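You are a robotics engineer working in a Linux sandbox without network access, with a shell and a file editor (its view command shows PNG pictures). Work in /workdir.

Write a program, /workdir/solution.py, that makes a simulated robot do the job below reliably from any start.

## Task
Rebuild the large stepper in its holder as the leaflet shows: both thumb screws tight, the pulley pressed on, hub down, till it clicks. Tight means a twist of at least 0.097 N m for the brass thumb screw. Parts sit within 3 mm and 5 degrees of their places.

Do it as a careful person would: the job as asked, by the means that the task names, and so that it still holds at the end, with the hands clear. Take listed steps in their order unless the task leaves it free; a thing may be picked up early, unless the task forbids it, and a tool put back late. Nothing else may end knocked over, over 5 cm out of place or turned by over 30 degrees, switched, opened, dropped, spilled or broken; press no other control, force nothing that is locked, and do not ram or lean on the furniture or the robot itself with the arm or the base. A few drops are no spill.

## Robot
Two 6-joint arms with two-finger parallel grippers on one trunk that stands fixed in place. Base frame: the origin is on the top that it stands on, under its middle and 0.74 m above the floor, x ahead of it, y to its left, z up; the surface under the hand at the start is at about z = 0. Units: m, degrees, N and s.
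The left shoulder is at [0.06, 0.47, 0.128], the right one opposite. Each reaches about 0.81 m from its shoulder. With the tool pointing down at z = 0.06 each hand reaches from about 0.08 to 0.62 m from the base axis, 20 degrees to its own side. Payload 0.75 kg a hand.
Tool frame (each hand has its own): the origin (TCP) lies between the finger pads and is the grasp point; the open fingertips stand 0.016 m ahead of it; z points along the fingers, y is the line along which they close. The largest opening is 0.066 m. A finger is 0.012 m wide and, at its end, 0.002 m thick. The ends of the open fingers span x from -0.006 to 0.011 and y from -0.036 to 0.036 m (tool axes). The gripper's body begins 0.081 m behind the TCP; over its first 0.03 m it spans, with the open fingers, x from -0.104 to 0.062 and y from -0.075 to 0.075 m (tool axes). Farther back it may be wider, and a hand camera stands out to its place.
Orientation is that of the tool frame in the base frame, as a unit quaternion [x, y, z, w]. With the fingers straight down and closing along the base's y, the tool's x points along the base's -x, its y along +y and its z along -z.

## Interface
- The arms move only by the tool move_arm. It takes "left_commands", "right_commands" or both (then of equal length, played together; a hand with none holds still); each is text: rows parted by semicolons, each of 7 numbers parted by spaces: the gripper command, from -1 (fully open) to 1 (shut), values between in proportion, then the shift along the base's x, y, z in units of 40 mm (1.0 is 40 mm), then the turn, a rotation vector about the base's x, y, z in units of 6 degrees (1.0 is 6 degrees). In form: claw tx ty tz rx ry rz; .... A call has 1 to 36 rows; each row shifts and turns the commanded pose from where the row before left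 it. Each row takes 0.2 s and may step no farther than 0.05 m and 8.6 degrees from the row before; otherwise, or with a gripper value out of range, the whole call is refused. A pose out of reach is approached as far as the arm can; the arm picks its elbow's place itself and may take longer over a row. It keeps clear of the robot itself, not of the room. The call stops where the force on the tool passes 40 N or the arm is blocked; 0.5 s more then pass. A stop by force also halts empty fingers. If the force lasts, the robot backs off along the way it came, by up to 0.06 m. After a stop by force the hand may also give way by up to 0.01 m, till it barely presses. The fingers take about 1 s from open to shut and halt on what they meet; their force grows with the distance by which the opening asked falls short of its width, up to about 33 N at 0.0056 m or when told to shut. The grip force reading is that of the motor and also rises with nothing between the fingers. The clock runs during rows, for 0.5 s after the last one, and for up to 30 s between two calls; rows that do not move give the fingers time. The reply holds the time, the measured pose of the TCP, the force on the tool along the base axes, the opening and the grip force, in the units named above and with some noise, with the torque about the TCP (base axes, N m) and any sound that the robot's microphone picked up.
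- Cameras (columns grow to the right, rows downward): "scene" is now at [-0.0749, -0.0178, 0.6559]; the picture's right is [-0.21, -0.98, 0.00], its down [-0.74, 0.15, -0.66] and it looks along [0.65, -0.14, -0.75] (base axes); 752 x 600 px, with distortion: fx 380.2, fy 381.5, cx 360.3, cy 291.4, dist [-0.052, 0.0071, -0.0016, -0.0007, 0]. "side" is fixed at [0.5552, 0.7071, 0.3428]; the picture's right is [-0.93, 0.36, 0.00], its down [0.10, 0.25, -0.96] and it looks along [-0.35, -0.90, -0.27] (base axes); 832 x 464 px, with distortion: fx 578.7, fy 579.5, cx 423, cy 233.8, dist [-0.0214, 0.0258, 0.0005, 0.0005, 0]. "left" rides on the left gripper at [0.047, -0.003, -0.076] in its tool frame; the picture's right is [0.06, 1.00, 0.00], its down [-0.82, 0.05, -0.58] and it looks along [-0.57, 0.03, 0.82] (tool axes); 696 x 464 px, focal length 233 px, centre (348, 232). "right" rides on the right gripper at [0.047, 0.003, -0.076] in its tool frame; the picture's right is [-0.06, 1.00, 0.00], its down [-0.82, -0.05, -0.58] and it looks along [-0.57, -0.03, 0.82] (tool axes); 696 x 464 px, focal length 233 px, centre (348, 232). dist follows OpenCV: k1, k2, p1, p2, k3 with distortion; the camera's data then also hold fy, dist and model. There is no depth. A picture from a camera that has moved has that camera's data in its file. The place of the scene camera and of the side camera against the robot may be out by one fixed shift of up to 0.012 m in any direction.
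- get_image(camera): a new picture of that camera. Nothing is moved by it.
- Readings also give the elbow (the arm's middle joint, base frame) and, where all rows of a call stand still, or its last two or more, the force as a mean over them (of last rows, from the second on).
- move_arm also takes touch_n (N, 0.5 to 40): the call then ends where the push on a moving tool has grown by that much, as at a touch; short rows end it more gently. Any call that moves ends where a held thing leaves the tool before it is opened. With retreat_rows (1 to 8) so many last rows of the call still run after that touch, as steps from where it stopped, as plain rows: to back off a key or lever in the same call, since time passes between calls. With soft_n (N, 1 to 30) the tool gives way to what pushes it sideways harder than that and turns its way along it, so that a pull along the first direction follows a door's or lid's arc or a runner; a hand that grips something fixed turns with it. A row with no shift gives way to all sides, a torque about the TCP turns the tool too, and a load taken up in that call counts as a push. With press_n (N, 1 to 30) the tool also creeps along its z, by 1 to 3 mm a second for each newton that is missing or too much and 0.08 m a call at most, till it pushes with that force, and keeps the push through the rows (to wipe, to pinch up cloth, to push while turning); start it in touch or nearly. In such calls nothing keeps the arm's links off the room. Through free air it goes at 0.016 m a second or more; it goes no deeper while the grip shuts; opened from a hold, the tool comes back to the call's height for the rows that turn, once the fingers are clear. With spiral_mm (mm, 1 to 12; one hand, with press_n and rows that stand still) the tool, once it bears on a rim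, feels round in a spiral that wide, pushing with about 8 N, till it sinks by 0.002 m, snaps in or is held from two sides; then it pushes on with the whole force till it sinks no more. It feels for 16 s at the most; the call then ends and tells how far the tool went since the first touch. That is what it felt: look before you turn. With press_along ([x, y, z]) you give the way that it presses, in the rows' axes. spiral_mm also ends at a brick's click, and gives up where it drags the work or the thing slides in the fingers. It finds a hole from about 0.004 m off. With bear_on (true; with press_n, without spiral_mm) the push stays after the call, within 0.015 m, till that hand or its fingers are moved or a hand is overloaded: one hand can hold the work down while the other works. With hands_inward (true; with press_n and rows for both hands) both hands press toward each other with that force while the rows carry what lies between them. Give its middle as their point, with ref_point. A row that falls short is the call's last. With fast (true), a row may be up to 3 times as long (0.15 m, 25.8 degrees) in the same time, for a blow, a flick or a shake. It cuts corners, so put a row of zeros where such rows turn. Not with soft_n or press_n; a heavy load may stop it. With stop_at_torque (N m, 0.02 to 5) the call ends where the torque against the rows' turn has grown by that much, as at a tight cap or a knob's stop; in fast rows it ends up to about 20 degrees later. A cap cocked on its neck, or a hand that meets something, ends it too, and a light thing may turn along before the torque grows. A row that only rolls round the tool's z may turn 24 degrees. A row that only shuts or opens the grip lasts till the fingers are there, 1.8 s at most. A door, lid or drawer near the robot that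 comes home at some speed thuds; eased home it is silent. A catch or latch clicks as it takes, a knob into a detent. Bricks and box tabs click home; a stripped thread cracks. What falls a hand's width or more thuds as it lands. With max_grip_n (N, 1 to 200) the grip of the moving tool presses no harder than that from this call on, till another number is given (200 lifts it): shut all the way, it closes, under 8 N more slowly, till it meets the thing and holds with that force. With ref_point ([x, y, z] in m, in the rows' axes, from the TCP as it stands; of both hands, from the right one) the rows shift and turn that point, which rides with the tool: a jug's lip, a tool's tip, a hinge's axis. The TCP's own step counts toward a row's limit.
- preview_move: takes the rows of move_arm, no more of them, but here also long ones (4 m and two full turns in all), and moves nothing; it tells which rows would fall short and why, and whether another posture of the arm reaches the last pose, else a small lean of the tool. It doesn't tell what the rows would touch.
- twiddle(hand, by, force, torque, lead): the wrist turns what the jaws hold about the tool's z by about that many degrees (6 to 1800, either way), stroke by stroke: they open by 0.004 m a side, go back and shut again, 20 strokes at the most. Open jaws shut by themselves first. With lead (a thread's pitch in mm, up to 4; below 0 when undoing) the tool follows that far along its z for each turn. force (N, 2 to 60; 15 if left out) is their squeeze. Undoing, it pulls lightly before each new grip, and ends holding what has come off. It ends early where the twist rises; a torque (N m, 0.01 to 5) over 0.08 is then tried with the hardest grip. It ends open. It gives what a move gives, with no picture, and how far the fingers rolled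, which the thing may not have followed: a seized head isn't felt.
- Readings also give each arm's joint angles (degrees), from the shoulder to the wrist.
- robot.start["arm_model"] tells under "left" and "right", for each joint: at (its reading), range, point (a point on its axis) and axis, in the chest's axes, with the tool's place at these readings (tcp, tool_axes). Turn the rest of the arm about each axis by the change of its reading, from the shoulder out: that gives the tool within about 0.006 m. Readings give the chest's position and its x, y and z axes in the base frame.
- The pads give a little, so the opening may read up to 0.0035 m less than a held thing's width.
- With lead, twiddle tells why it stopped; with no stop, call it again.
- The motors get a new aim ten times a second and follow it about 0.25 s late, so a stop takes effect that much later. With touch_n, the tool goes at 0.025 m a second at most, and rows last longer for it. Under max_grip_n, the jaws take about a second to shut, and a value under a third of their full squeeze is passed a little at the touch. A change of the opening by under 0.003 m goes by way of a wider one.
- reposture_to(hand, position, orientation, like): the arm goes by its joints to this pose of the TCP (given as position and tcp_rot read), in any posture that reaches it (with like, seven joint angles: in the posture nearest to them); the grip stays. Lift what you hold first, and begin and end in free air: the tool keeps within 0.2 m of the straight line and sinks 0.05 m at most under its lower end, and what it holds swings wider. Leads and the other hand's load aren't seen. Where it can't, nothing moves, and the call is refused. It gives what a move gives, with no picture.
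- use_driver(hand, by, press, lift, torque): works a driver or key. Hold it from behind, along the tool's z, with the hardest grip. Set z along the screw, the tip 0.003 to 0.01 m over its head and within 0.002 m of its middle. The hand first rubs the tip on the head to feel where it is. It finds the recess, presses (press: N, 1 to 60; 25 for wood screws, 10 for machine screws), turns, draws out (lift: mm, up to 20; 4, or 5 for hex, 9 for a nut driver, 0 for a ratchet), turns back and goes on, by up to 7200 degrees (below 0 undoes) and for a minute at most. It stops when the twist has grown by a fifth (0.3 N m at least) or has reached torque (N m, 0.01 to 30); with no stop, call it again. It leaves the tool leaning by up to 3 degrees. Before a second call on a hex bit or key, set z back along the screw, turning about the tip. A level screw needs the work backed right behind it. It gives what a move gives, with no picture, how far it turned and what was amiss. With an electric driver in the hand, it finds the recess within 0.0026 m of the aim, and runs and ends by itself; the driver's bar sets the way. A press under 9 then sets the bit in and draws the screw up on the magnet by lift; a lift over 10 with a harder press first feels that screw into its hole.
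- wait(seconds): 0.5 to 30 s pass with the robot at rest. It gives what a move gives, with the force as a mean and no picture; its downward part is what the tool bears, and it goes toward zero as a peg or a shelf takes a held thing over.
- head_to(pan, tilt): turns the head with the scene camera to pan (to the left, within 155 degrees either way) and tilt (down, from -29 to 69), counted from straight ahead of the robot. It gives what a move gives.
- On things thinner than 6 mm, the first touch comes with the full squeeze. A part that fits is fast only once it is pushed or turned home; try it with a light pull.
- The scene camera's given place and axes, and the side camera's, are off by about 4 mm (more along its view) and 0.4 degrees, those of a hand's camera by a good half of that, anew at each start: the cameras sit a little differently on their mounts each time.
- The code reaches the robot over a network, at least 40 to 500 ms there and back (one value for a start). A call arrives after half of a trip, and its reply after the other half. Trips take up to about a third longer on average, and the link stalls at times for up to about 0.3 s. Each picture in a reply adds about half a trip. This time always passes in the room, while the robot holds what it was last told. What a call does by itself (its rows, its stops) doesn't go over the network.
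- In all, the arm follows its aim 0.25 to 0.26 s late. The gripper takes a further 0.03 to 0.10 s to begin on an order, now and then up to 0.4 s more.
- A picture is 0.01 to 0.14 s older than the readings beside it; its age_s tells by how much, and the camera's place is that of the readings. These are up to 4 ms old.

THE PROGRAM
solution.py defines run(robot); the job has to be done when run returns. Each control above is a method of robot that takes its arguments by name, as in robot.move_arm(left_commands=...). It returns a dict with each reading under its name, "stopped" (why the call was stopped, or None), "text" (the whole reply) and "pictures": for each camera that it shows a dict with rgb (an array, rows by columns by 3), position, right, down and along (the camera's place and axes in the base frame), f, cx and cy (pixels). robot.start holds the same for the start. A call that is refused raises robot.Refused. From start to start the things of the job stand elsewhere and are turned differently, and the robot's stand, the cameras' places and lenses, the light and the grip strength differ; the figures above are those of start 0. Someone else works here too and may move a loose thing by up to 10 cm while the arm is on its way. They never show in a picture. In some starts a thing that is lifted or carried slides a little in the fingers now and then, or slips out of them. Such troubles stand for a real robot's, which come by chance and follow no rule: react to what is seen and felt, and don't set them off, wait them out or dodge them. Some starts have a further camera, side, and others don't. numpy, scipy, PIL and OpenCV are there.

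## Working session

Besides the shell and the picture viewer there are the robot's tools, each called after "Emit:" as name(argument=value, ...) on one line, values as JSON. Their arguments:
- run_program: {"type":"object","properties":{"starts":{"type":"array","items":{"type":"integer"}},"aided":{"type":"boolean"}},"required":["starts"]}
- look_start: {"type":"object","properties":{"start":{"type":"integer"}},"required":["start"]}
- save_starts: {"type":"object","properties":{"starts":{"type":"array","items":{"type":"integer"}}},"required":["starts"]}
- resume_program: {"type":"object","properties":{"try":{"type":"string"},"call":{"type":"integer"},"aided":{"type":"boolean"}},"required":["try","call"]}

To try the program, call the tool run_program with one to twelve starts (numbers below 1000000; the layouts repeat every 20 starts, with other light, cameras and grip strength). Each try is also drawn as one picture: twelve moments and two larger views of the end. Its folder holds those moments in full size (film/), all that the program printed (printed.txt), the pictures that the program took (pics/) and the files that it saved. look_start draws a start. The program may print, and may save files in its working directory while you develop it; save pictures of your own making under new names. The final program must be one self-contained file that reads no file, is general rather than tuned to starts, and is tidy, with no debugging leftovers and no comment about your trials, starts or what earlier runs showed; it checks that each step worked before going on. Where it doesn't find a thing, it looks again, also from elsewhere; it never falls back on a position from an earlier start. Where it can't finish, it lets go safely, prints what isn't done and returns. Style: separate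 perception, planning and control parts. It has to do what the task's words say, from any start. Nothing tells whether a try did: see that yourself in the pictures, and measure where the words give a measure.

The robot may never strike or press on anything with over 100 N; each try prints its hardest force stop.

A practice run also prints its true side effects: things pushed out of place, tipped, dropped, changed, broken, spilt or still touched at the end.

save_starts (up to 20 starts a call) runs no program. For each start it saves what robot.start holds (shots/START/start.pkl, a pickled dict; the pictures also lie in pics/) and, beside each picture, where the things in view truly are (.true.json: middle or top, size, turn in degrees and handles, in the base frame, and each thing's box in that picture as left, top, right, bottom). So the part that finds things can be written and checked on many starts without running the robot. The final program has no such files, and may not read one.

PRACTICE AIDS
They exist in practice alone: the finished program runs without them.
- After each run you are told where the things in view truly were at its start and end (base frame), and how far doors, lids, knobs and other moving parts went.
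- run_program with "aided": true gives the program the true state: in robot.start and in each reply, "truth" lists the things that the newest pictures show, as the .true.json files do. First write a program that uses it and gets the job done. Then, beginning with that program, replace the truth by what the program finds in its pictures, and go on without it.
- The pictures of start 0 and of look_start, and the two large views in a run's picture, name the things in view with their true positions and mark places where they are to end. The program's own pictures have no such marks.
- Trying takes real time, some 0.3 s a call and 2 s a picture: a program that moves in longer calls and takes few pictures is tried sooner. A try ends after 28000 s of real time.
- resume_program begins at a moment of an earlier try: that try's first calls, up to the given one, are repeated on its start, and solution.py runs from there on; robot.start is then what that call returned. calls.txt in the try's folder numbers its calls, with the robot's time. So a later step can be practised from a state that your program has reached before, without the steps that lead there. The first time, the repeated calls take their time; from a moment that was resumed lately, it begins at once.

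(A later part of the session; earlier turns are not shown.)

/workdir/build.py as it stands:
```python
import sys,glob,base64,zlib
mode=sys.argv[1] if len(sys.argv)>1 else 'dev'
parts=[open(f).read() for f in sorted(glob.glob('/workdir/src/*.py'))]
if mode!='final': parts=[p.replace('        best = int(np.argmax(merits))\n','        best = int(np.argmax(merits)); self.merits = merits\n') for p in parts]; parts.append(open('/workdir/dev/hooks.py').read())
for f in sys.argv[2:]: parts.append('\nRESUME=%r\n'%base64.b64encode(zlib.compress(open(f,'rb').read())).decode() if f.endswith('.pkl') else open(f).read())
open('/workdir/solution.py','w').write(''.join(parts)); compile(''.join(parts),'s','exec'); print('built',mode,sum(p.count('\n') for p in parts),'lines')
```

```bash
cd /workdir; grep -E "TROUBLE|FIRM|== (install|tighten|recover|doubt|review)|SETTLE thumb|LOWER thumb|IDENT|SURVEY" runs/044_start844/trace.txt | cut -c1-210
```

```text
[  0  282] == recover []
[  3  290] SURVEY pulley [241. -18.  14.] tilt 0 yaw 0 score 0.89 guises 0
[  3  290] SURVEY thumb screw [ 453. -205.   77.] tilt 0 yaw 0 score 0.78 guises 1
[  3  290] == review ['holder']
[ 11  308] == doubt ['thumb screw']
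[ 11  308] TROUBLE the thumb screw has left its place
[ 11  308] == recover []
[ 14  316] SURVEY pulley [242. -18.  14.] tilt 0 yaw 0 score 0.90 guises 1
[ 14  316] SURVEY thumb screw [422.  29.  78.] tilt 0 yaw 0 score 0.65 guises 3
[ 14  316] SURVEY thumb screw [ 453. -206.   77.] tilt 0 yaw 0 score 0.76 guises 1
[ 14  316] == review ['holder']
[ 18  325] == install ['thumb screw']
[ 20  330] IDENT thumb screw True True [403.  29. 101.] tilt 1 yaw 0 
[ 20  330] SETTLE thumb screw [-0.1 -1.   5.7  0.2 -0.1  0. ]
[ 20  330] == install ['thumb screw']
[ 23  339] IDENT thumb screw True True [ 448. -204.   83.] tilt 0 yaw 0 
[ 40  367] LOWER thumb screw to [ 0.2 -0.2 56. ] got [-1.   1.3 57.7  0.7  0.3 -0. ]
[ 42  370] LOWER thumb screw to [-0.  -0.2 51. ] got [ 0.2  0.5 51.3  0.1  0.2 -0. ]
[ 44  372] LOWER thumb screw to [ 0.2 -0.4 38. ] got [-1.6  0.4 44.7  0.4  0.6  0. ]
[ 46  375] LOWER thumb screw to [ 0.5 -0.8 50. ] got [-0.3 -0.5 49.6  0.1  0.1  0. ]
[ 48  378] LOWER thumb screw to [ 0.6 -0.7 38. ] got [ 0.3  0.6 41.2  0.7  0.  -0. ]
[ 50  381] LOWER thumb screw to [ 0.   0.1 20. ] got [-1.1  1.1 25.3  0.6  0.6 -0. ]
[ 52  385] LOWER thumb screw to [-0.  -0.1  1. ] got [-0.9  0.9  6.6  0.5  0.5 -0. ]
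[ 52  385] SETTLE thumb screw [-0.7  0.7  6.8  0.5  0.6  0. ]
[ 56  391] SETTLE thumb screw [-0.  -0.1  5.7  0.2  0.   0. ]
```

```bash
cd /workdir; python build.py final && cp solution.py final_045.py && rm -rf src_045 && cp -r src src_045; awk 'length>135' solution.py | wc -l; python -m pyflakes solution.py 2>&1 | head
```

```text
built final 2479 lines
0
python3.13: No module named pyflakes
```

Emit:
run_program(starts=[852,853,854,855,856,857,858,859,860,861,862,863])

```text
start 852: the program ran to its end; ended at 812 s after 494 calls; force stops 0; side effects: none; picture: runs/045_start852/film.png
truly, at the start (base frame, m): motor holder middle [0.373, 0.05, 0.009], turned -89.0 degrees; rear end cap middle [0.369, 0.178, 0.018], turned -96.0 degrees; wound stator middle [0.454, 0.26, 0.029], turned -100.0 degrees; toothed rotor middle [0.491, 0.06, 0.043], turned -116.0 degrees; front end cap middle [0.243, -0.195, 0.017], turned 35.0 degrees; brass thumb screw middle [0.419, -0.191, 0.049], turned -95.0 degrees; brass thumb screw middle [0.359, -0.186, 0.049], turned -95.0 degrees; blue belt pulley middle [0.273, 0.06, 0.009], turned 160.0 degrees; large stepper parts board middle [0.359, -0.134, 0.022], turned -95.0 degrees; large stepper parts board middle [0.404, 0.23, 0.005], turned -93.0 degrees; large stepper leaflet middle [0.63, 0.05, 0.133], turned -90.0 degrees
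truly, at the end (base frame, m): motor holder middle [0.373, 0.05, 0.009], turned -89.0 degrees; rear end cap middle [0.37, 0.05, 0.021], turned -90.0 degrees; wound stator middle [0.374, 0.05, 0.048], turned -91.0 degrees; toothed rotor middle [0.373, 0.05, 0.064], turned -132.0 degrees; front end cap middle [0.373, 0.05, 0.076], turned -91.0 degrees; brass thumb screw middle [0.352, 0.072, 0.061], turned -134.0 degrees; brass thumb screw middle [0.395, 0.028, 0.061], turned -83.0 degrees; blue belt pulley middle [0.373, 0.05, 0.097], turned 146.0 degrees; large stepper parts board middle [0.404, 0.23, 0.005], turned -93.0 degrees; large stepper parts board middle [0.358, -0.134, 0.022], turned -95.0 degrees; orange t-shirt middle [0.353, 0.592, 0.048], its own corners (two of the hem, then the upper outer ends) [[0.447, 0.601, 0.008], [0.343, 0.573, 0.006], [0.434, 0.721, 0.016], [0.422, 0.533, 0.005]], the middle of its top edge [0.243, 0.625, 0.009], 12% lying open; white laundry basket middle [0.455, 0.615, 0.043], turned -90.0 degrees; large stepper leaflet middle [0.63, 0.05, 0.133], turned -90.0 degrees; green t-shirt middle [0.561, 0.621, 0.05], its own corners (two of the hem, then the upper outer ends) [[0.463, 0.664, 0.006], [0.495, 0.645, 0.005], [0.464, 0.581, 0.034], [0.465, 0.596, 0.008]], the middle of its top edge [0.62, 0.6, 0.082], 13% lying open
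Trouble: the pulley isn't where it should be

start 853: the program ran to its end; ended at 674 s after 474 calls; force stops 0; side effects: none; picture: runs/045_start853/film.png
truly, at the start (base frame, m): motor holder middle [0.308, 0.058, 0.009], turned -175.0 degrees; rear end cap middle [0.379, 0.172, 0.018], turned -105.0 degrees; wound stator middle [0.43, 0.308, 0.027], turned -6.0 degrees; toothed rotor middle [0.492, 0.213, 0.043], turned -121.0 degrees; front end cap middle [0.394, -0.274, 0.01], turned -42.0 degrees; brass thumb screw middle [0.42, -0.182, 0.049], turned -90.0 degrees; brass thumb screw middle [0.36, -0.182, 0.049], turned -90.0 degrees; blue belt pulley middle [0.141, 0.083, 0.009], turned 26.0 degrees; large stepper parts board middle [0.337, 0.225, 0.005], turned -92.0 degrees; large stepper parts board middle [0.355, -0.13, 0.022], turned -90.0 degrees; large stepper leaflet middle [0.63, 0.05, 0.133], turned -90.0 degrees
truly, at the end (base frame, m): motor holder middle [0.308, 0.058, 0.009], turned -175.0 degrees; rear end cap middle [0.307, 0.061, 0.021], turned -175.0 degrees; wound stator middle [0.308, 0.058, 0.048], turned 5.0 degrees; toothed rotor middle [0.308, 0.058, 0.064], turned -176.0 degrees; front end cap middle [0.308, 0.058, 0.076], turned 5.0 degrees; brass thumb screw middle [0.327, 0.081, 0.061], turned -130.0 degrees; brass thumb screw middle [0.288, 0.035, 0.061], turned -127.0 degrees; blue belt pulley middle [0.308, 0.058, 0.097], turned 1.0 degrees; large stepper parts board middle [0.337, 0.225, 0.005], turned -92.0 degrees; large stepper parts board middle [0.354, -0.13, 0.022], turned -90.0 degrees; orange t-shirt middle [0.353, 0.593, 0.048], its own corners (two of the hem, then the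 upper outer ends) [[0.447, 0.601, 0.008], [0.342, 0.573, 0.006], [0.433, 0.722, 0.016], [0.422, 0.533, 0.005]], the middle of its top edge [0.242, 0.625, 0.009], 12% lying open; white laundry basket middle [0.455, 0.615, 0.043], turned -90.0 degrees; large stepper leaflet middle [0.63, 0.05, 0.133], turned -90.0 degrees; green t-shirt middle [0.561, 0.621, 0.05], its own corners (two of the hem, then the upper outer ends) [[0.463, 0.664, 0.006], [0.495, 0.646, 0.005], [0.464, 0.581, 0.034], [0.465, 0.596, 0.008]], the middle of its top edge [0.62, 0.6, 0.082], 13% lying open
Trouble: the front end cap isn't where it should be

start 854: the program ran to its end; ended at 708 s after 493 calls; force stops 0; side effects: none; picture: runs/045_start854/film.png
truly, at the start (base frame, m): motor holder middle [0.34, 0.045, 0.009], turned -94.0 degrees; rear end cap middle [0.225, 0.244, 0.018], turned -113.0 degrees; wound stator middle [0.376, 0.176, 0.029], turned -173.0 degrees; toothed rotor middle [0.369, -0.063, 0.052], turned -51.0 degrees; front end cap middle [0.141, 0.011, 0.01], turned -3.0 degrees; brass thumb screw middle [0.366, -0.18, 0.049], turned -85.0 degrees; brass thumb screw middle [0.306, -0.185, 0.049], turned -85.0 degrees; blue belt pulley middle [0.271, -0.219, 0.018], turned 132.0 degrees; large stepper parts board middle [0.318, 0.24, 0.005], turned -95.0 degrees; large stepper leaflet middle [0.577, 0.057, 0.133], turned -88.0 degrees; large stepper parts board middle [0.297, -0.134, 0.022], turned -85.0 degrees
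truly, at the end (base frame, m): motor holder middle [0.34, 0.046, 0.009], turned -94.0 degrees; rear end cap middle [0.336, 0.046, 0.021], turned -95.0 degrees; wound stator middle [0.34, 0.046, 0.048], turned 86.0 degrees; toothed rotor middle [0.34, 0.046, 0.064], turned -54.0 degrees; front end cap middle [0.34, 0.046, 0.076], turned -94.0 degrees; brass thumb screw middle [0.32, 0.069, 0.061], turned -90.0 degrees; brass thumb screw middle [0.359, 0.022, 0.061], turned -97.0 degrees; blue belt pulley middle [0.34, 0.046, 0.097], turned 173.0 degrees; large stepper parts board middle [0.318, 0.24, 0.005], turned -95.0 degrees; large stepper parts board middle [0.297, -0.134, 0.022], turned -85.0 degrees; orange t-shirt middle [0.303, 0.592, 0.048], its own corners (two of the hem, then the upper outer ends) [[0.397, 0.601, 0.008], [0.293, 0.573, 0.006], [0.384, 0.721, 0.016], [0.372, 0.533, 0.005]], the middle of its top edge [0.193, 0.625, 0.009], 12% lying open; large stepper leaflet middle [0.577, 0.057, 0.133], turned -88.0 degrees; white laundry basket middle [0.405, 0.615, 0.043], turned -90.0 degrees; green t-shirt middle [0.511, 0.621, 0.05], its own corners (two of the hem, then the upper outer ends) [[0.413, 0.664, 0.006], [0.445, 0.645, 0.005], [0.414, 0.581, 0.034], [0.415, 0.596, 0.008]], the middle of its top edge [0.57, 0.6, 0.082], 13% lying open

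start 855: the program ran to its end; ended at 759 s after 515 calls; force stops 0; side effects: none; picture: runs/045_start855/film.png
truly, at the start (base frame, m): motor holder middle [0.228, 0.035, 0.009], turned 12.0 degrees; rear end cap middle [0.351, 0.317, 0.017], turned 152.0 degrees; wound stator middle [0.383, 0.161, 0.029], turned -59.0 degrees; toothed rotor middle [0.244, -0.158, 0.052], turned 96.0 degrees; front end cap middle [0.409, 0.047, 0.01], turned 134.0 degrees; brass thumb screw middle [0.384, -0.187, 0.049], turned -78.0 degrees; brass thumb screw middle [0.326, -0.2, 0.049], turned -78.0 degrees; blue belt pulley middle [0.216, 0.137, 0.009], turned 163.0 degrees; large stepper parts board middle [0.313, 0.23, 0.005], turned -97.0 degrees; large stepper leaflet middle [0.58, 0.05, 0.133], turned -90.0 degrees; large stepper parts board middle [0.309, -0.151, 0.022], turned -78.0 degrees; orange t-shirt middle [0.303, 0.592, 0.048], its own corners (two of the hem, then the upper outer ends) [[0.397, 0.601, 0.008], [0.293, 0.573, 0.006], [0.384, 0.721, 0.016], [0.372, 0.533, 0.005]], the middle of its top edge [0.193, 0.625, 0.009], 12% lying open
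truly, at the end (base frame, m): motor holder middle [0.228, 0.035, 0.009], turned 12.0 degrees; rear end cap middle [0.229, 0.032, 0.021], turned 11.0 degrees; wound stator middle [0.228, 0.035, 0.048], turned -169.0 degrees; toothed rotor middle [0.228, 0.035, 0.064], turned 101.0 degrees; front end cap middle [0.228, 0.035, 0.076], turned 11.0 degrees; brass thumb screw middle [0.211, 0.01, 0.061], turned -105.0 degrees; brass thumb screw middle [0.245, 0.06, 0.061], turned -162.0 degrees; blue belt pulley middle [0.228, 0.035, 0.097], turned 174.0 degrees; large stepper parts board middle [0.313, 0.23, 0.005], turned -97.0 degrees; large stepper parts board middle [0.309, -0.151, 0.022], turned -78.0 degrees; orange t-shirt middle [0.303, 0.592, 0.048], its own corners (two of the hem, then the upper outer ends) [[0.397, 0.601, 0.008], [0.293, 0.573, 0.006], [0.384, 0.721, 0.016], [0.372, 0.533, 0.005]], the middle of its top edge [0.193, 0.625, 0.009], 12% lying open; large stepper leaflet middle [0.58, 0.05, 0.133], turned -90.0 degrees; white laundry basket middle [0.405, 0.615, 0.043], turned -90.0 degrees; green t-shirt middle [0.511, 0.621, 0.05], its own corners (two of the hem, then the upper outer ends) [[0.413, 0.664, 0.006], [0.445, 0.645, 0.005], [0.414, 0.581, 0.034], [0.415, 0.596, 0.008]], the middle of its top edge [0.57, 0.6, 0.082], 13% lying open
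Trouble: the left arm was stopped: stopped in row 19 (left hand): the held thing left the tool; the commanded pose is now the measured one
Trouble: the right arm was stopped: stopped in row 9 (right hand): the held thing left the tool; the commanded pose is now the measured one

start 856: the program ran to its end; ended at 767 s after 569 calls; force stops 0; side effects: none; picture: runs/045_start856/film.png
truly, at the start (base frame, m): motor holder middle [0.403, 0.047, 0.009], turned -105.0 degrees; rear end cap middle [0.278, 0.248, 0.018], turned 91.0 degrees; wound stator middle [0.277, 0.093, 0.02], turned -93.0 degrees; toothed rotor middle [0.412, -0.288, 0.043], turned -85.0 degrees; front end cap middle [0.19, 0.075, 0.01], turned -136.0 degrees; brass thumb screw middle [0.42, -0.182, 0.049], turned -90.0 degrees; brass thumb screw middle [0.36, -0.182, 0.049], turned -90.0 degrees; blue belt pulley middle [0.499, 0.063, 0.009], turned 172.0 degrees; large stepper parts board middle [0.355, -0.13, 0.022], turned -90.0 degrees; large stepper parts board middle [0.363, 0.231, 0.005], turned -87.0 degrees; large stepper leaflet middle [0.625, 0.017, 0.133], turned -90.0 degrees
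truly, at the end (base frame, m): motor holder middle [0.403, 0.047, 0.009], turned -105.0 degrees; rear end cap middle [0.4, 0.048, 0.021], turned -106.0 degrees; wound stator middle [0.403, 0.047, 0.048], turned -106.0 degrees; toothed rotor middle [0.403, 0.047, 0.064], turned -25.0 degrees; front end cap middle [0.403, 0.047, 0.076], turned -105.0 degrees; brass thumb screw middle [0.388, 0.074, 0.061], turned -83.0 degrees; brass thumb screw middle [0.418, 0.021, 0.061], turned -99.0 degrees; blue belt pulley middle [0.403, 0.047, 0.097], turned -158.0 degrees; large stepper parts board middle [0.363, 0.231, 0.005], turned -87.0 degrees; large stepper parts board middle [0.355, -0.131, 0.022], turned -90.0 degrees; orange t-shirt middle [0.353, 0.592, 0.048], its own corners (two of the hem, then the upper outer ends) [[0.447, 0.601, 0.008], [0.343, 0.573, 0.006], [0.434, 0.721, 0.016], [0.422, 0.533, 0.005]], the middle of its top edge [0.243, 0.625, 0.009], 12% lying open; white laundry basket middle [0.455, 0.615, 0.043], turned -90.0 degrees; large stepper leaflet middle [0.625, 0.017, 0.133], turned -90.0 degrees; green t-shirt middle [0.561, 0.621, 0.05], its own corners (two of the hem, then the upper outer ends) [[0.463, 0.664, 0.006], [0.495, 0.645, 0.005], [0.464, 0.581, 0.034], [0.465, 0.596, 0.008]], the middle of its top edge [0.62, 0.6, 0.082], 13% lying open
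Trouble: the left arm was stopped: stopped in row 7 (left hand): the held thing left the tool; the commanded pose is now the measured one
Trouble: the left arm was stopped: stopped in row 8 (left hand): the held thing left the tool; the commanded pose is now the measured one

start 857: the program ran to its end; ended at 634 s after 457 calls; force stops 0; side effects: none; picture: runs/045_start857/film.png
truly, at the start (base frame, m): motor holder middle [0.447, 0.048, 0.009], turned -102.0 degrees; rear end cap middle [0.171, 0.258, 0.009], turned 175.0 degrees; wound stator middle [0.415, 0.289, 0.029], turned 52.0 degrees; toothed rotor middle [0.299, 0.063, 0.043], turned 6.0 degrees; front end cap middle [0.224, 0.109, 0.01], turned 94.0 degrees; brass thumb screw middle [0.42, -0.182, 0.049], turned -90.0 degrees; brass thumb screw middle [0.36, -0.182, 0.049], turned -90.0 degrees; blue belt pulley middle [0.241, -0.287, 0.009], turned -160.0 degrees; large stepper parts board middle [0.355, -0.13, 0.022], turned -90.0 degrees; large stepper parts board middle [0.384, 0.235, 0.005], turned -84.0 degrees; large stepper leaflet middle [0.632, 0.041, 0.133], turned -90.0 degrees
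truly, at the end (base frame, m): motor holder middle [0.447, 0.048, 0.009], turned -102.0 degrees; rear end cap middle [0.444, 0.048, 0.021], turned -103.0 degrees; wound stator middle [0.447, 0.048, 0.048], turned 78.0 degrees; toothed rotor middle [0.447, 0.048, 0.064], turned 23.0 degrees; front end cap middle [0.447, 0.048, 0.076], turned 78.0 degrees; brass thumb screw middle [0.464, 0.022, 0.061], turned -85.0 degrees; brass thumb screw middle [0.431, 0.073, 0.061], turned 129.0 degrees; blue belt pulley middle [0.447, 0.048, 0.097], turned -83.0 degrees; large stepper parts board middle [0.384, 0.235, 0.005], turned -84.0 degrees; large stepper parts board middle [0.355, -0.131, 0.022], turned -90.0 degrees; orange t-shirt middle [0.353, 0.592, 0.048], its own corners (two of the hem, then the upper outer ends) [[0.447, 0.601, 0.008], [0.343, 0.573, 0.006], [0.434, 0.721, 0.016], [0.422, 0.533, 0.005]], the middle of its top edge [0.243, 0.625, 0.009], 12% lying open; white laundry basket middle [0.455, 0.615, 0.043], turned -90.0 degrees; large stepper leaflet middle [0.632, 0.041, 0.133], turned -90.0 degrees

start 858: the program ran to its end; ended at 763 s after 482 calls; force stops 0; side effects: none; picture: runs/045_start858/film.png
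truly, at the start (base frame, m): motor holder middle [0.339, 0.034, 0.009], turned -176.0 degrees; rear end cap middle [0.472, 0.288, 0.018], turned -80.0 degrees; wound stator middle [0.428, 0.178, 0.029], turned 93.0 degrees; toothed rotor middle [0.332, 0.177, 0.052], turned 4.0 degrees; front end cap middle [0.165, -0.091, 0.01], turned 29.0 degrees; brass thumb screw middle [0.429, -0.195, 0.049], turned -91.0 degrees; brass thumb screw middle [0.369, -0.194, 0.049], turned -91.0 degrees; blue belt pulley middle [0.197, -0.21, 0.009], turned -149.0 degrees; large stepper parts board middle [0.365, -0.142, 0.022], turned -91.0 degrees; large stepper parts board middle [0.36, 0.256, 0.005], turned -97.0 degrees; large stepper leaflet middle [0.59, -0.001, 0.133], turned -90.0 degrees
truly, at the end (base frame, m): motor holder middle [0.339, 0.035, 0.009], turned -176.0 degrees; rear end cap middle [0.339, 0.038, 0.021], turned -176.0 degrees; wound stator middle [0.34, 0.035, 0.048], turned -176.0 degrees; toothed rotor middle [0.34, 0.035, 0.064], turned 5.0 degrees; front end cap middle [0.34, 0.034, 0.076], turned 3.0 degrees; brass thumb screw middle [0.359, 0.058, 0.061], turned -138.0 degrees; brass thumb screw middle [0.319, 0.012, 0.061], turned -121.0 degrees; blue belt pulley middle [0.34, 0.035, 0.097], turned 155.0 degrees; large stepper parts board middle [0.36, 0.255, 0.005], turned -97.0 degrees; large stepper parts board middle [0.364, -0.143, 0.022], turned -92.0 degrees; orange t-shirt middle [0.353, 0.593, 0.048], its own corners (two of the hem, then the upper outer ends) [[0.447, 0.601, 0.008], [0.342, 0.573, 0.006], [0.433, 0.722, 0.016], [0.422, 0.533, 0.005]], the middle of its top edge [0.242, 0.625, 0.009], 12% lying open; white laundry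 basket middle [0.455, 0.615, 0.043], turned -90.0 degrees; large stepper leaflet middle [0.59, -0.001, 0.133], turned -90.0 degrees; green t-shirt middle [0.561, 0.621, 0.05], its own corners (two of the hem, then the upper outer ends) [[0.463, 0.664, 0.006], [0.495, 0.646, 0.005], [0.464, 0.581, 0.034], [0.465, 0.596, 0.008]], the middle of its top edge [0.62, 0.6, 0.082], 13% lying open

start 859: the program ran to its end; ended at 756 s after 497 calls; force stops 0; side effects: none; picture: runs/045_start859/film.png
truly, at the start (base frame, m): motor holder middle [0.324, 0.049, 0.009], turned 0.0 degrees; rear end cap middle [0.24, 0.157, 0.016], turned -169.0 degrees; wound stator middle [0.35, 0.202, 0.029], turned -142.0 degrees; toothed rotor middle [0.494, -0.288, 0.016], turned 21.0 degrees; front end cap middle [0.179, -0.243, 0.01], turned 61.0 degrees; brass thumb screw middle [0.42, -0.182, 0.049], turned -90.0 degrees; brass thumb screw middle [0.36, -0.182, 0.049], turned -90.0 degrees; blue belt pulley middle [0.335, -0.048, 0.018], turned 18.0 degrees; large stepper parts board middle [0.344, 0.234, 0.005], turned -82.0 degrees; large stepper parts board middle [0.355, -0.13, 0.022], turned -90.0 degrees; large stepper leaflet middle [0.605, 0.073, 0.133], turned -90.0 degrees
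truly, at the end (base frame, m): motor holder middle [0.324, 0.049, 0.009], turned 0.0 degrees; rear end cap middle [0.324, 0.045, 0.021], turned -1.0 degrees; wound stator middle [0.324, 0.049, 0.048], turned 179.0 degrees; toothed rotor middle [0.324, 0.049, 0.064], turned 160.0 degrees; front end cap middle [0.324, 0.049, 0.076], turned 179.0 degrees; brass thumb screw middle [0.302, 0.028, 0.061], turned -127.0 degrees; brass thumb screw middle [0.345, 0.07, 0.061], turned -113.0 degrees; blue belt pulley middle [0.324, 0.049, 0.097], turned 19.0 degrees; large stepper parts board middle [0.344, 0.234, 0.005], turned -82.0 degrees; large stepper parts board middle [0.355, -0.13, 0.022], turned -90.0 degrees; orange t-shirt middle [0.353, 0.592, 0.048], its own corners (two of the hem, then the upper outer ends) [[0.447, 0.601, 0.008], [0.343, 0.573, 0.006], [0.434, 0.721, 0.016], [0.422, 0.533, 0.005]], the middle of its top edge [0.243, 0.625, 0.009], 12% lying open; large stepper leaflet middle [0.605, 0.073, 0.133], turned -90.0 degrees; white laundry basket middle [0.455, 0.615, 0.043], turned -90.0 degrees; green t-shirt middle [0.561, 0.621, 0.05], its own corners (two of the hem, then the upper outer ends) [[0.463, 0.664, 0.006], [0.495, 0.645, 0.005], [0.464, 0.581, 0.034], [0.465, 0.596, 0.008]], the middle of its top edge [0.62, 0.6, 0.082], 13% lying open
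Trouble: the rotor isn't where it should be

start 860: the program ran to its end; ended at 778 s after 517 calls; force stops 0; side effects: none; picture: runs/045_start860/film.png
truly, at the start (base frame, m): motor holder middle [0.42, 0.038, 0.009], turned -176.0 degrees; rear end cap middle [0.293, 0.219, 0.018], turned -18.0 degrees; wound stator middle [0.415, 0.257, 0.029], turned 68.0 degrees; toothed rotor middle [0.314, -0.292, 0.016], turned 3.0 degrees; front end cap middle [0.302, 0.048, 0.01], turned -6.0 degrees; brass thumb screw middle [0.423, -0.189, 0.049], turned -87.0 degrees; brass thumb screw middle [0.363, -0.192, 0.049], turned -87.0 degrees; blue belt pulley middle [0.273, -0.02, 0.009], turned -55.0 degrees; large stepper parts board middle [0.355, -0.14, 0.022], turned -87.0 degrees; large stepper parts board middle [0.392, 0.224, 0.005], turned -77.0 degrees; large stepper leaflet middle [0.63, 0.05, 0.133], turned -90.0 degrees; orange t-shirt middle [0.353, 0.592, 0.048], its own corners (two of the hem, then the upper outer ends) [[0.447, 0.601, 0.008], [0.343, 0.573, 0.006], [0.434, 0.721, 0.016], [0.422, 0.533, 0.005]], the middle of its top edge [0.243, 0.625, 0.009], 12% lying open
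truly, at the end (base frame, m): motor holder middle [0.42, 0.038, 0.009], turned -176.0 degrees; rear end cap middle [0.419, 0.041, 0.021], turned -176.0 degrees; wound stator middle [0.42, 0.038, 0.048], turned 4.0 degrees; toothed rotor middle [0.42, 0.038, 0.064], turned -117.0 degrees; front end cap middle [0.42, 0.038, 0.076], turned 4.0 degrees; brass thumb screw middle [0.44, 0.061, 0.061], turned -68.0 degrees; brass thumb screw middle [0.4, 0.015, 0.061], turned -114.0 degrees; blue belt pulley middle [0.42, 0.038, 0.097], turned -36.0 degrees; large stepper parts board middle [0.392, 0.224, 0.005], turned -77.0 degrees; large stepper parts board middle [0.355, -0.141, 0.022], turned -88.0 degrees; orange t-shirt middle [0.353, 0.592, 0.048], its own corners (two of the hem, then the upper outer ends) [[0.447, 0.601, 0.008], [0.343, 0.573, 0.006], [0.434, 0.721, 0.016], [0.422, 0.533, 0.005]], the middle of its top edge [0.243, 0.625, 0.009], 12% lying open; white laundry basket middle [0.455, 0.615, 0.043], turned -90.0 degrees; large stepper leaflet middle [0.63, 0.05, 0.133], turned -90.0 degrees
Trouble: the left arm was stopped: stopped in row 18 (left hand): the held thing left the tool; the commanded pose is now the measured one

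start 861: the program ran to its end; ended at 773 s after 484 calls; force stops 0; side effects: none; picture: runs/045_start861/film.png
truly, at the start (base frame, m): motor holder middle [0.312, 0.061, 0.009], turned 86.0 degrees; rear end cap middle [0.437, 0.262, 0.018], turned -108.0 degrees; wound stator middle [0.444, 0.177, 0.029], turned 173.0 degrees; toothed rotor middle [0.487, 0.031, 0.043], turned -172.0 degrees; front end cap middle [0.255, -0.222, 0.019], turned -155.0 degrees; brass thumb screw middle [0.4, -0.211, 0.049], turned -97.0 degrees; brass thumb screw middle [0.34, -0.204, 0.049], turned -97.0 degrees; blue belt pulley middle [0.418, 0.088, 0.009], turned -172.0 degrees; large stepper parts board middle [0.341, -0.152, 0.022], turned -97.0 degrees; large stepper parts board middle [0.37, 0.246, 0.005], turned -99.0 degrees; large stepper leaflet middle [0.63, 0.05, 0.133], turned -90.0 degrees
truly, at the end (base frame, m): motor holder middle [0.312, 0.061, 0.009], turned 86.0 degrees; rear end cap middle [0.315, 0.061, 0.021], turned 85.0 degrees; wound stator middle [0.312, 0.061, 0.048], turned 85.0 degrees; toothed rotor middle [0.312, 0.061, 0.064], turned 170.0 degrees; front end cap middle [0.312, 0.062, 0.076], turned -95.0 degrees; brass thumb screw middle [0.331, 0.038, 0.061], turned -121.0 degrees; brass thumb screw middle [0.292, 0.084, 0.061], turned -106.0 degrees; blue belt pulley middle [0.312, 0.061, 0.097], turned 123.0 degrees; large stepper parts board middle [0.37, 0.246, 0.005], turned -99.0 degrees; large stepper parts board middle [0.34, -0.154, 0.022], turned -97.0 degrees; orange t-shirt middle [0.353, 0.592, 0.048], its own corners (two of the hem, then the upper outer ends) [[0.447, 0.601, 0.008], [0.343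, 0.573, 0.006], [0.434, 0.721, 0.016], [0.422, 0.533, 0.005]], the middle of its top edge [0.243, 0.625, 0.009], 12% lying open; white laundry basket middle [0.455, 0.615, 0.043], turned -90.0 degrees; large stepper leaflet middle [0.63, 0.05, 0.133], turned -90.0 degrees; green t-shirt middle [0.561, 0.621, 0.05], its own corners (two of the hem, then the upper outer ends) [[0.463, 0.664, 0.006], [0.495, 0.645, 0.005], [0.464, 0.581, 0.034], [0.465, 0.596, 0.008]], the middle of its top edge [0.62, 0.6, 0.082], 13% lying open

start 862: the program ran to its end; ended at 837 s after 493 calls; force stops 0; side effects: none; picture: runs/045_start862/film.png
truly, at the start (base frame, m): motor holder middle [0.278, 0.045, 0.009], turned 160.0 degrees; rear end cap middle [0.476, 0.255, 0.015], turned 92.0 degrees; wound stator middle [0.195, 0.273, 0.02], turned -12.0 degrees; toothed rotor middle [0.259, -0.166, 0.052], turned 153.0 degrees; front end cap middle [0.263, -0.081, 0.019], turned -80.0 degrees; brass thumb screw middle [0.42, -0.182, 0.049], turned -90.0 degrees; brass thumb screw middle [0.36, -0.182, 0.049], turned -90.0 degrees; blue belt pulley middle [0.36, -0.116, 0.018], turned 53.0 degrees; large stepper parts board middle [0.355, -0.13, 0.022], turned -90.0 degrees; large stepper parts board middle [0.355, 0.23, 0.005], turned -90.0 degrees; large stepper leaflet middle [0.591, -0.03, 0.133], turned -95.0 degrees; orange t-shirt middle [0.353, 0.593, 0.048], its own corners (two of the hem, then the upper outer ends) [[0.447, 0.601, 0.008], [0.342, 0.573, 0.006], [0.433, 0.722, 0.016], [0.422, 0.533, 0.005]], the middle of its top edge [0.242, 0.625, 0.009], 12% lying open
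truly, at the end (base frame, m): motor holder middle [0.278, 0.045, 0.009], turned 160.0 degrees; rear end cap middle [0.279, 0.049, 0.021], turned 160.0 degrees; wound stator middle [0.278, 0.045, 0.048], turned -19.0 degrees; toothed rotor middle [0.278, 0.046, 0.064], turned 164.0 degrees; front end cap middle [0.278, 0.045, 0.076], turned -20.0 degrees; brass thumb screw middle [0.25, 0.033, 0.061], turned -132.0 degrees; brass thumb screw middle [0.306, 0.058, 0.061], turned -120.0 degrees; blue belt pulley middle [0.278, 0.046, 0.097], turned 49.0 degrees; large stepper parts board middle [0.355, 0.23, 0.005], turned -90.0 degrees; large stepper parts board middle [0.355, -0.13, 0.022], turned -90.0 degrees; orange t-shirt middle [0.353, 0.593, 0.048], its own corners (two of the hem, then the upper outer ends) [[0.447, 0.601, 0.008], [0.342, 0.573, 0.006], [0.433, 0.722, 0.016], [0.422, 0.533, 0.005]], the middle of its top edge [0.242, 0.625, 0.009], 12% lying open; large stepper leaflet middle [0.591, -0.03, 0.133], turned -95.0 degrees; white laundry basket middle [0.455, 0.615, 0.043], turned -90.0 degrees
Trouble: the rear end cap isn't where it was seen

start 863: the program ran to its end; ended at 699 s after 482 calls; force stops 0; side effects: none; picture: runs/045_start863/film.png
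truly, at the start (base frame, m): motor holder middle [0.377, 0.053, 0.009], turned -91.0 degrees; rear end cap middle [0.318, 0.315, 0.018], turned 111.0 degrees; wound stator middle [0.141, 0.109, 0.02], turned 94.0 degrees; toothed rotor middle [0.379, 0.164, 0.052], turned -94.0 degrees; front end cap middle [0.517, -0.25, 0.01], turned -132.0 degrees; brass thumb screw middle [0.4, -0.215, 0.049], turned -94.0 degrees; brass thumb screw middle [0.34, -0.211, 0.049], turned -94.0 degrees; blue belt pulley middle [0.482, 0.082, 0.009], turned -35.0 degrees; large stepper parts board middle [0.339, -0.159, 0.022], turned -94.0 degrees; large stepper parts board middle [0.355, 0.23, 0.005], turned -90.0 degrees; large stepper leaflet middle [0.63, 0.05, 0.133], turned -90.0 degrees
truly, at the end (base frame, m): motor holder middle [0.377, 0.053, 0.009], turned -91.0 degrees; rear end cap middle [0.373, 0.053, 0.021], turned -92.0 degrees; wound stator middle [0.377, 0.053, 0.048], turned 88.0 degrees; toothed rotor middle [0.377, 0.053, 0.064], turned -111.0 degrees; front end cap middle [0.377, 0.053, 0.076], turned -91.0 degrees; brass thumb screw middle [0.356, 0.075, 0.061], turned -146.0 degrees; brass thumb screw middle [0.397, 0.031, 0.061], turned 163.0 degrees; blue belt pulley middle [0.377, 0.053, 0.097], turned -7.0 degrees; large stepper parts board middle [0.355, 0.23, 0.005], turned -90.0 degrees; large stepper parts board middle [0.338, -0.159, 0.022], turned -94.0 degrees; orange t-shirt middle [0.353, 0.593, 0.048], its own corners (two of the hem, then the upper outer ends) [[0.447, 0.601, 0.008], [0.342, 0.573, 0.006], [0.433, 0.722, 0.016], [0.422, 0.533, 0.005]], the middle of its top edge [0.242, 0.625, 0.009], 12% lying open; white laundry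 basket middle [0.455, 0.615, 0.043], turned -90.0 degrees; large stepper leaflet middle [0.63, 0.05, 0.133], turned -90.0 degrees; green t-shirt middle [0.561, 0.621, 0.05], its own corners (two of the hem, then the upper outer ends) [[0.463, 0.664, 0.006], [0.495, 0.646, 0.005], [0.464, 0.581, 0.034], [0.465, 0.596, 0.008]], the middle of its top edge [0.62, 0.6, 0.082], 13% lying open
Trouble: the left arm was stopped: stopped in row 7 (left hand): the held thing left the tool; the commanded pose is now the measured one
```

```bash
cd /workdir; ls runs/045_start857 runs/045_start857/film | head -40; ls runs/045_start857/pics | tail -4; grep -ciE "snap|crack|thud" runs/045_start857/calls.txt; python - <<'EOF'
import glob, cv2, numpy as np
tiles=[]
for s in range(852,864):
    f=sorted(glob.glob(f'/workdir/runs/045_start{s}/pics/*.png'))[-1]
    im=cv2.imread(f); h,w=im.shape[:2]
    c=im[60:340, w//2-150:w//2+150]
    c=cv2.resize(c,None,fx=1.3,fy=1.3,interpolation=cv2.INTER_CUBIC)
    cv2.putText(c,str(s),(5,20),0,0.7,(0,0,255),2); tiles.append(c)
cv2.imwrite('/workdir/v/end045.png',np.vstack([np.hstack(tiles[k:k+4]) for k in (0,4,8)]))
EOF
```

```text
runs/045_start857:
calls.txt
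film
film.png
pics
printed.txt
solution.py

runs/045_start857/film:
00_0s.png
01_24s.png
02_53s.png
03_97s.png
04_122s.png
05_157s.png
06_198s.png
07_250s.png
08_309s.png
09_432s.png
10_537s.png
11_634s.png
499_left.json
499_left.png
502_left.json
502_left.png
0
```

View /workdir/v/end045.png

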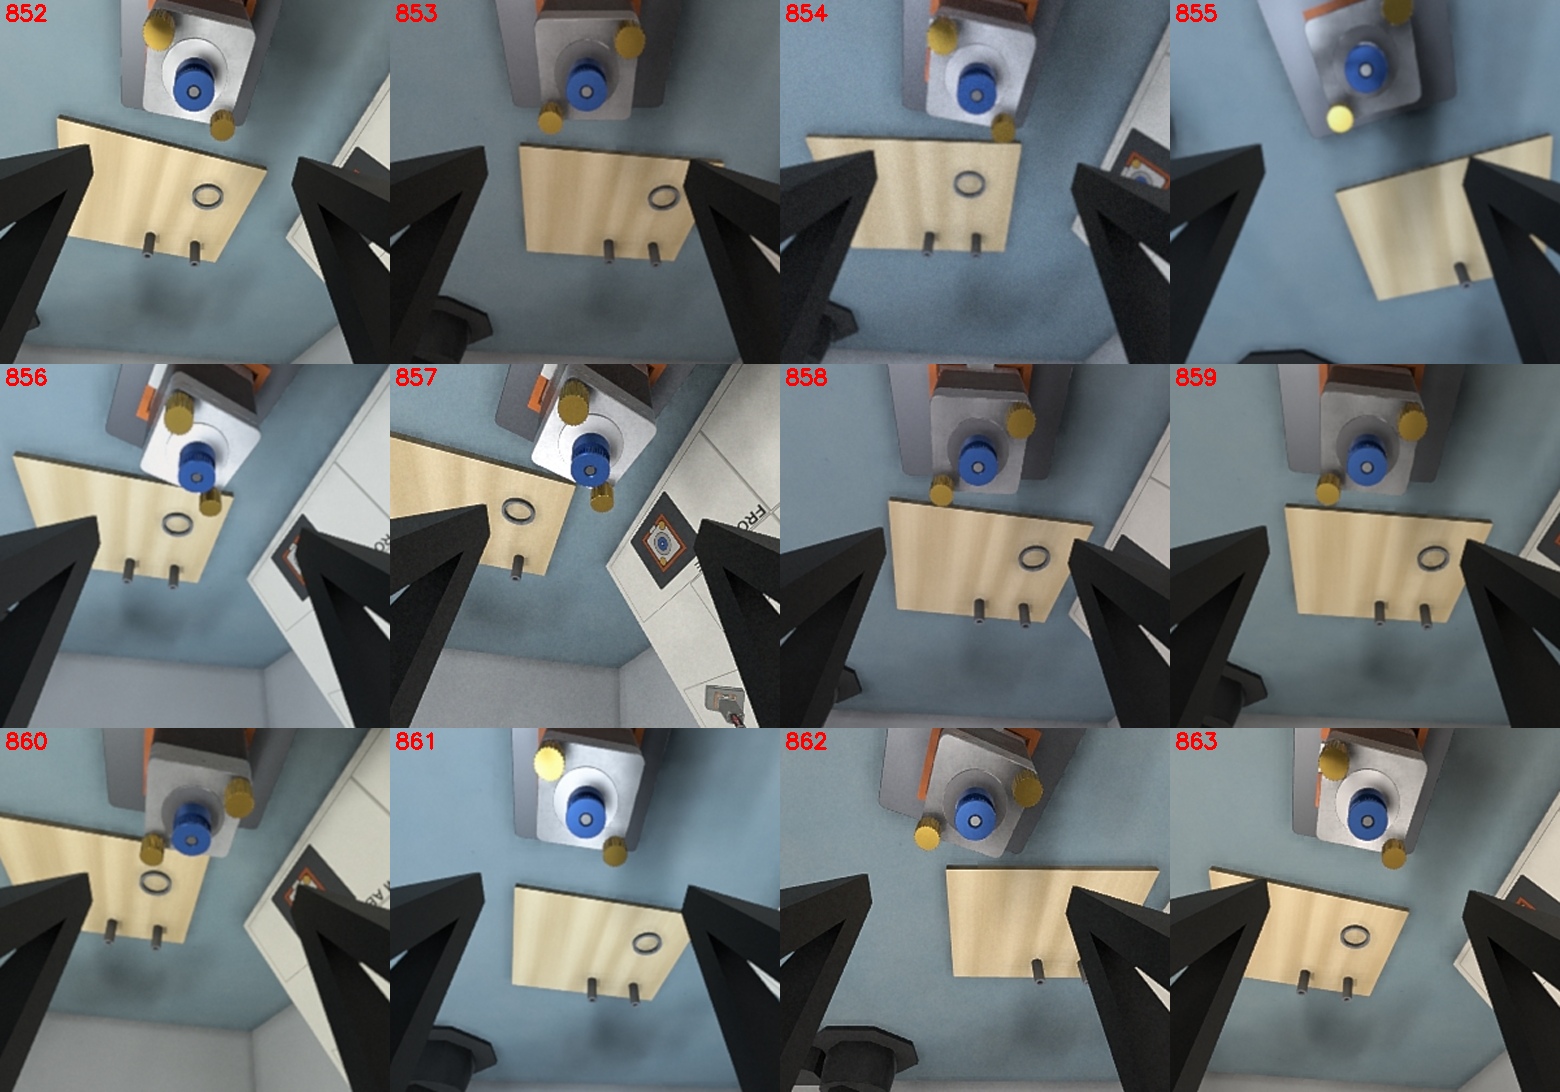

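```bash
cd /workdir; for s in 852 853 855 856 859 860 862 863; do echo "== $s: $(ls runs/045_start$s/pics | grep scene.png | tr '\n' ' ') last $(ls runs/045_start$s/pics | tail -1)"; done; head -5 runs/045_start855/calls.txt; ls runs/045_start855/pics | grep png | head -12
```

```text
== 852: 000_scene.png 005_scene.png 511_scene.png  last 543_left.png
== 853: 000_scene.png 005_scene.png 134_scene.png  last 519_left.png
== 855: 000_scene.png 005_scene.png 039_scene.png 099_scene.png  last 562_left.png
== 856: 000_scene.png 005_scene.png 032_scene.png 056_scene.png  last 616_left.png
== 859: 000_scene.png 005_scene.png 120_scene.png  last 544_left.png
== 860: 000_scene.png 005_scene.png 075_scene.png  last 563_left.png
== 862: 000_scene.png 005_scene.png 029_scene.png 030_scene.png 033_scene.png  last 537_left.png
== 863: 000_scene.png 005_scene.png 032_scene.png  last 528_left.png
1 3.2 s move_arm
2 6.4 s move_arm
3 7.7 s head_to
4 7.8 s get_image
5 16.4 s move_arm
000_left.png
000_right.png
000_scene.png
000_side.png
005_scene.png
008_left.png
010_left.png
013_left.png
015_left.png
019_left.png
021_left.png
023_left.png
```

```bash
cd /workdir; python - <<'EOF'
import glob, cv2, numpy as np, os
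rows=[]
for s,n in ((855,39),(855,99),(856,32),(856,56),(860,75),(863,32)):
    fs=sorted(glob.glob(f'runs/045_start{s}/pics/*.png'))
    before=[f for f in fs if int(os.path.basename(f)[:3])<n][-1]
    a=cv2.resize(cv2.imread(before),(450,300)); b=cv2.resize(cv2.imread(f'runs/045_start{s}/pics/{n:03d}_scene.png')[60:420,100:640],(450,300))
    cv2.putText(a,f'{s} {os.path.basename(before)}',(5,20),0,0.7,(0,0,255),2); rows.append(np.hstack([a,b]))
cv2.imwrite('v/slips045.png',np.vstack([np.hstack(rows[k:k+2]) for k in (0,2,4)]))
EOF
```

```text
(no output)
```

View /workdir/v/slips045.png

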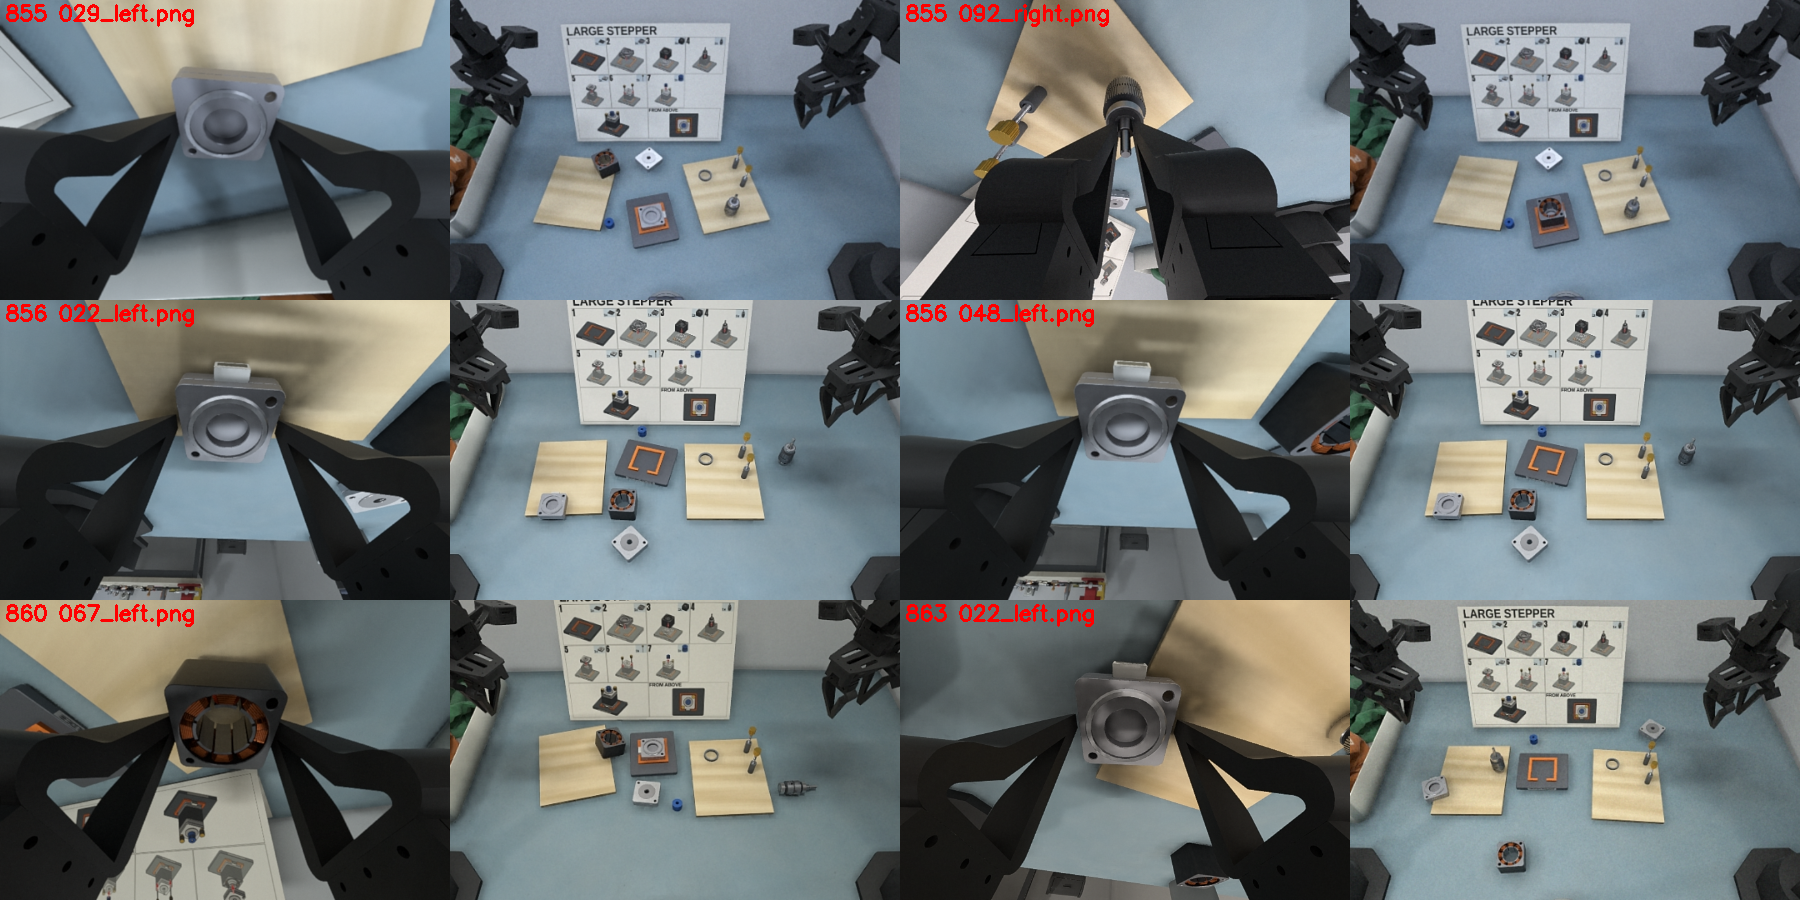

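```bash
cd /workdir; python - <<'EOF'
import ast, re, collections
src=open('solution.py').read(); tree=ast.parse(src)
words=collections.Counter(re.findall(r'[A-Za-z_][A-Za-z_0-9]*',src))
defs=[n.name for n in ast.walk(tree) if isinstance(n,(ast.FunctionDef,ast.ClassDef))]
defs+=[t.id for n in ast.walk(tree) if isinstance(n,ast.Assign) for t in ast.walk(n) if isinstance(t,ast.Name) and isinstance(t.ctx,ast.Store)]
defs+=[a.asname or a.name for n in ast.walk(tree) if isinstance(n,(ast.Import,ast.ImportFrom)) for a in n.names]
print('used once:',sorted({d for d in defs if words[d]==1}))
for f in ast.walk(tree):
    if isinstance(f,ast.FunctionDef):
        loads={n.id for n in ast.walk(f) if isinstance(n,ast.Name) and isinstance(n.ctx,ast.Load)}
        stores={n.id for n in ast.walk(f) if isinstance(n,ast.Name) and isinstance(n.ctx,ast.Store)}|{a.arg for a in f.args.args}
        un=[x for x in stores-loads if x not in('_','self')]
        if un: print('unused in',f.name,un)
EOF
grep -nE "open\(|pickle|imwrite|truth|print\(|TODO|debug|trial|earlier run|start [0-9]|sleep" solution.py; head -32 solution.py; grep -nE "^# [A-Z]" solution.py
```

```text
used once: ['FRICTION', 'SAG', '__getitem__', '__matmul__', 'far_outer', 'ray']
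unused in fingers_shape ['far_outer']
unused in fade_unchanged ['paint']
2446:            print("Trouble:", trouble)
2472:            print(f"Not done: {method.__name__} the {thing.kind.name}.")
2475:                print(f"A thumb screw is down, but its twist read only {twist:.3f} N m.")
import functools
import itertools
from collections import Counter
from dataclasses import dataclass, field

import cv2
import numpy as np
from scipy.spatial import ConvexHull, cKDTree
from scipy.spatial.transform import Rotation

# =============================================================================
# Geometry. A pose is a 4x4 matrix; a twist is (shift in m, turn in rad).
# =============================================================================
MM = 1e-3
DEG = np.pi / 180
X, Y, Z = np.eye(3)


def pose(at=(0, 0, 0), axes=None):
    T = np.eye(4)
    T[:3, 3] = at
    if axes is not None:
        T[:3, :3] = axes
    return T


def turn(vector):
    """The pose that turns about the origin by a rotation vector."""
    return pose(axes=cv2.Rodrigues(np.asarray(vector, float))[0])


def inverse(T):
12:# Geometry. A pose is a 4x4 matrix; a twist is (shift in m, turn in rad).
117:# Shapes of the things. Sizes are written in mm; z is a part's axis, from its foot.
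416:# Kinematics. Joints: base, shoulder, elbow, forearm roll, wrist pitch, wrist roll.
464:# Perception, part 1: fitting a shape's edges to a picture
669:# Perception, part 2: one Kalman filter for the arms' errors, the cameras and the things
862:# Perception, part 3: following the things with the hands' cameras
1100:# Perception, part 4: finding the things anywhere on the table
1102:# Against the table top's colour: brightness, red over blue, green over both; then how far each varies.
1120:# Points of each kind, the paints that show there and their usual share. A kind is spotted by its first entry.
1372:# Planning: which hand takes a part and how, and the ways between
1674:# Control: moving a soft arm to where it is wanted
1852:# The job, part 1: getting about, finding the parts and handling them
2170:# The job, part 2: building the motor
```

```bash
cd /workdir; grep -n -B8 -A6 "far_outer" solution.py | head -50; grep -n -A5 "def ray" solution.py; grep -n "FRICTION" solution.py; sed -n '/^class Slack/,/^    def terms/p' solution.py
```

```text
330-    """The corners (mm, tool frame) of a finger's cross-section, that far back from its tip."""
331-    across = opening / MM / 2 + np.array([0.101 * back - 0.12, 0.473 * back + 1.38])
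332-    return np.array([(x, side * y, FINGERTIP - back) for x in (-1.77 - 0.362 * back, 8.15 + 0.19 * back) for y in across])
333-
334-
335-def fingers_shape(opening):
336-    shape = Shape()
337-    for side in (1, -1):
338:        far_inner, far_outer, near_inner, near_outer = np.moveaxis(
339-            [finger_section(opening, side, back) for back in (0, 3, 30, 55, 75)], 1, 0)
340-        shape.line(far_inner[0], near_inner[0] - X, 8, 2)
341-        shape.line(far_inner[1], far_inner[3], 30)
342-        shape.line(near_outer[1], near_outer[2], 24)
343-        shape.solid(np.vstack([finger_section(opening, side, back) for back in (0, 62)]))
344-        root = finger_section(opening, side, 75)
499:    def ray(self, pixel):
500-        return unit(np.r_[(np.asarray(pixel) - self.centre) / self.focal, 1])
501-
502-    def holds(self, pixels, border=3):
503-        return ((pixels > border) & (pixels < self.size - 1 - border)).all(axis=-1)
504-
1686:    AIM, CENTRE, FRICTION, SAG = (slice(k, k + 6) for k in (0, 6, 12, 18))
class Slack:
    """A Kalman filter for how far the joints come to rest behind their aim."""
    AIM, CENTRE, FRICTION, SAG = (slice(k, k + 6) for k in (0, 6, 12, 18))
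    GIVE = np.array([0, 2.2, 1.6, 3.3, 3.3, 0]) * DEG       # for each kg of load and m of lever

    def __init__(self, linkage):
        self.linkage, self.load = linkage, 0.0
        self.state = np.r_[np.zeros(12), 0.25, 0.68, 0.4, 0.09, 0.08, 0.25, 0, 1.9, 1.5, 1.8, 1.8, 0] * DEG
        self.P = np.diag(np.r_[np.zeros(6), np.full(6, 0.08), 0.04, 0.1, 0.06, 0.03, 0.03, 0.04, 0, 0.3, 0.4, 0.8, 0.8, 0] * DEG) ** 2

    def terms(self, angles, heading):
```

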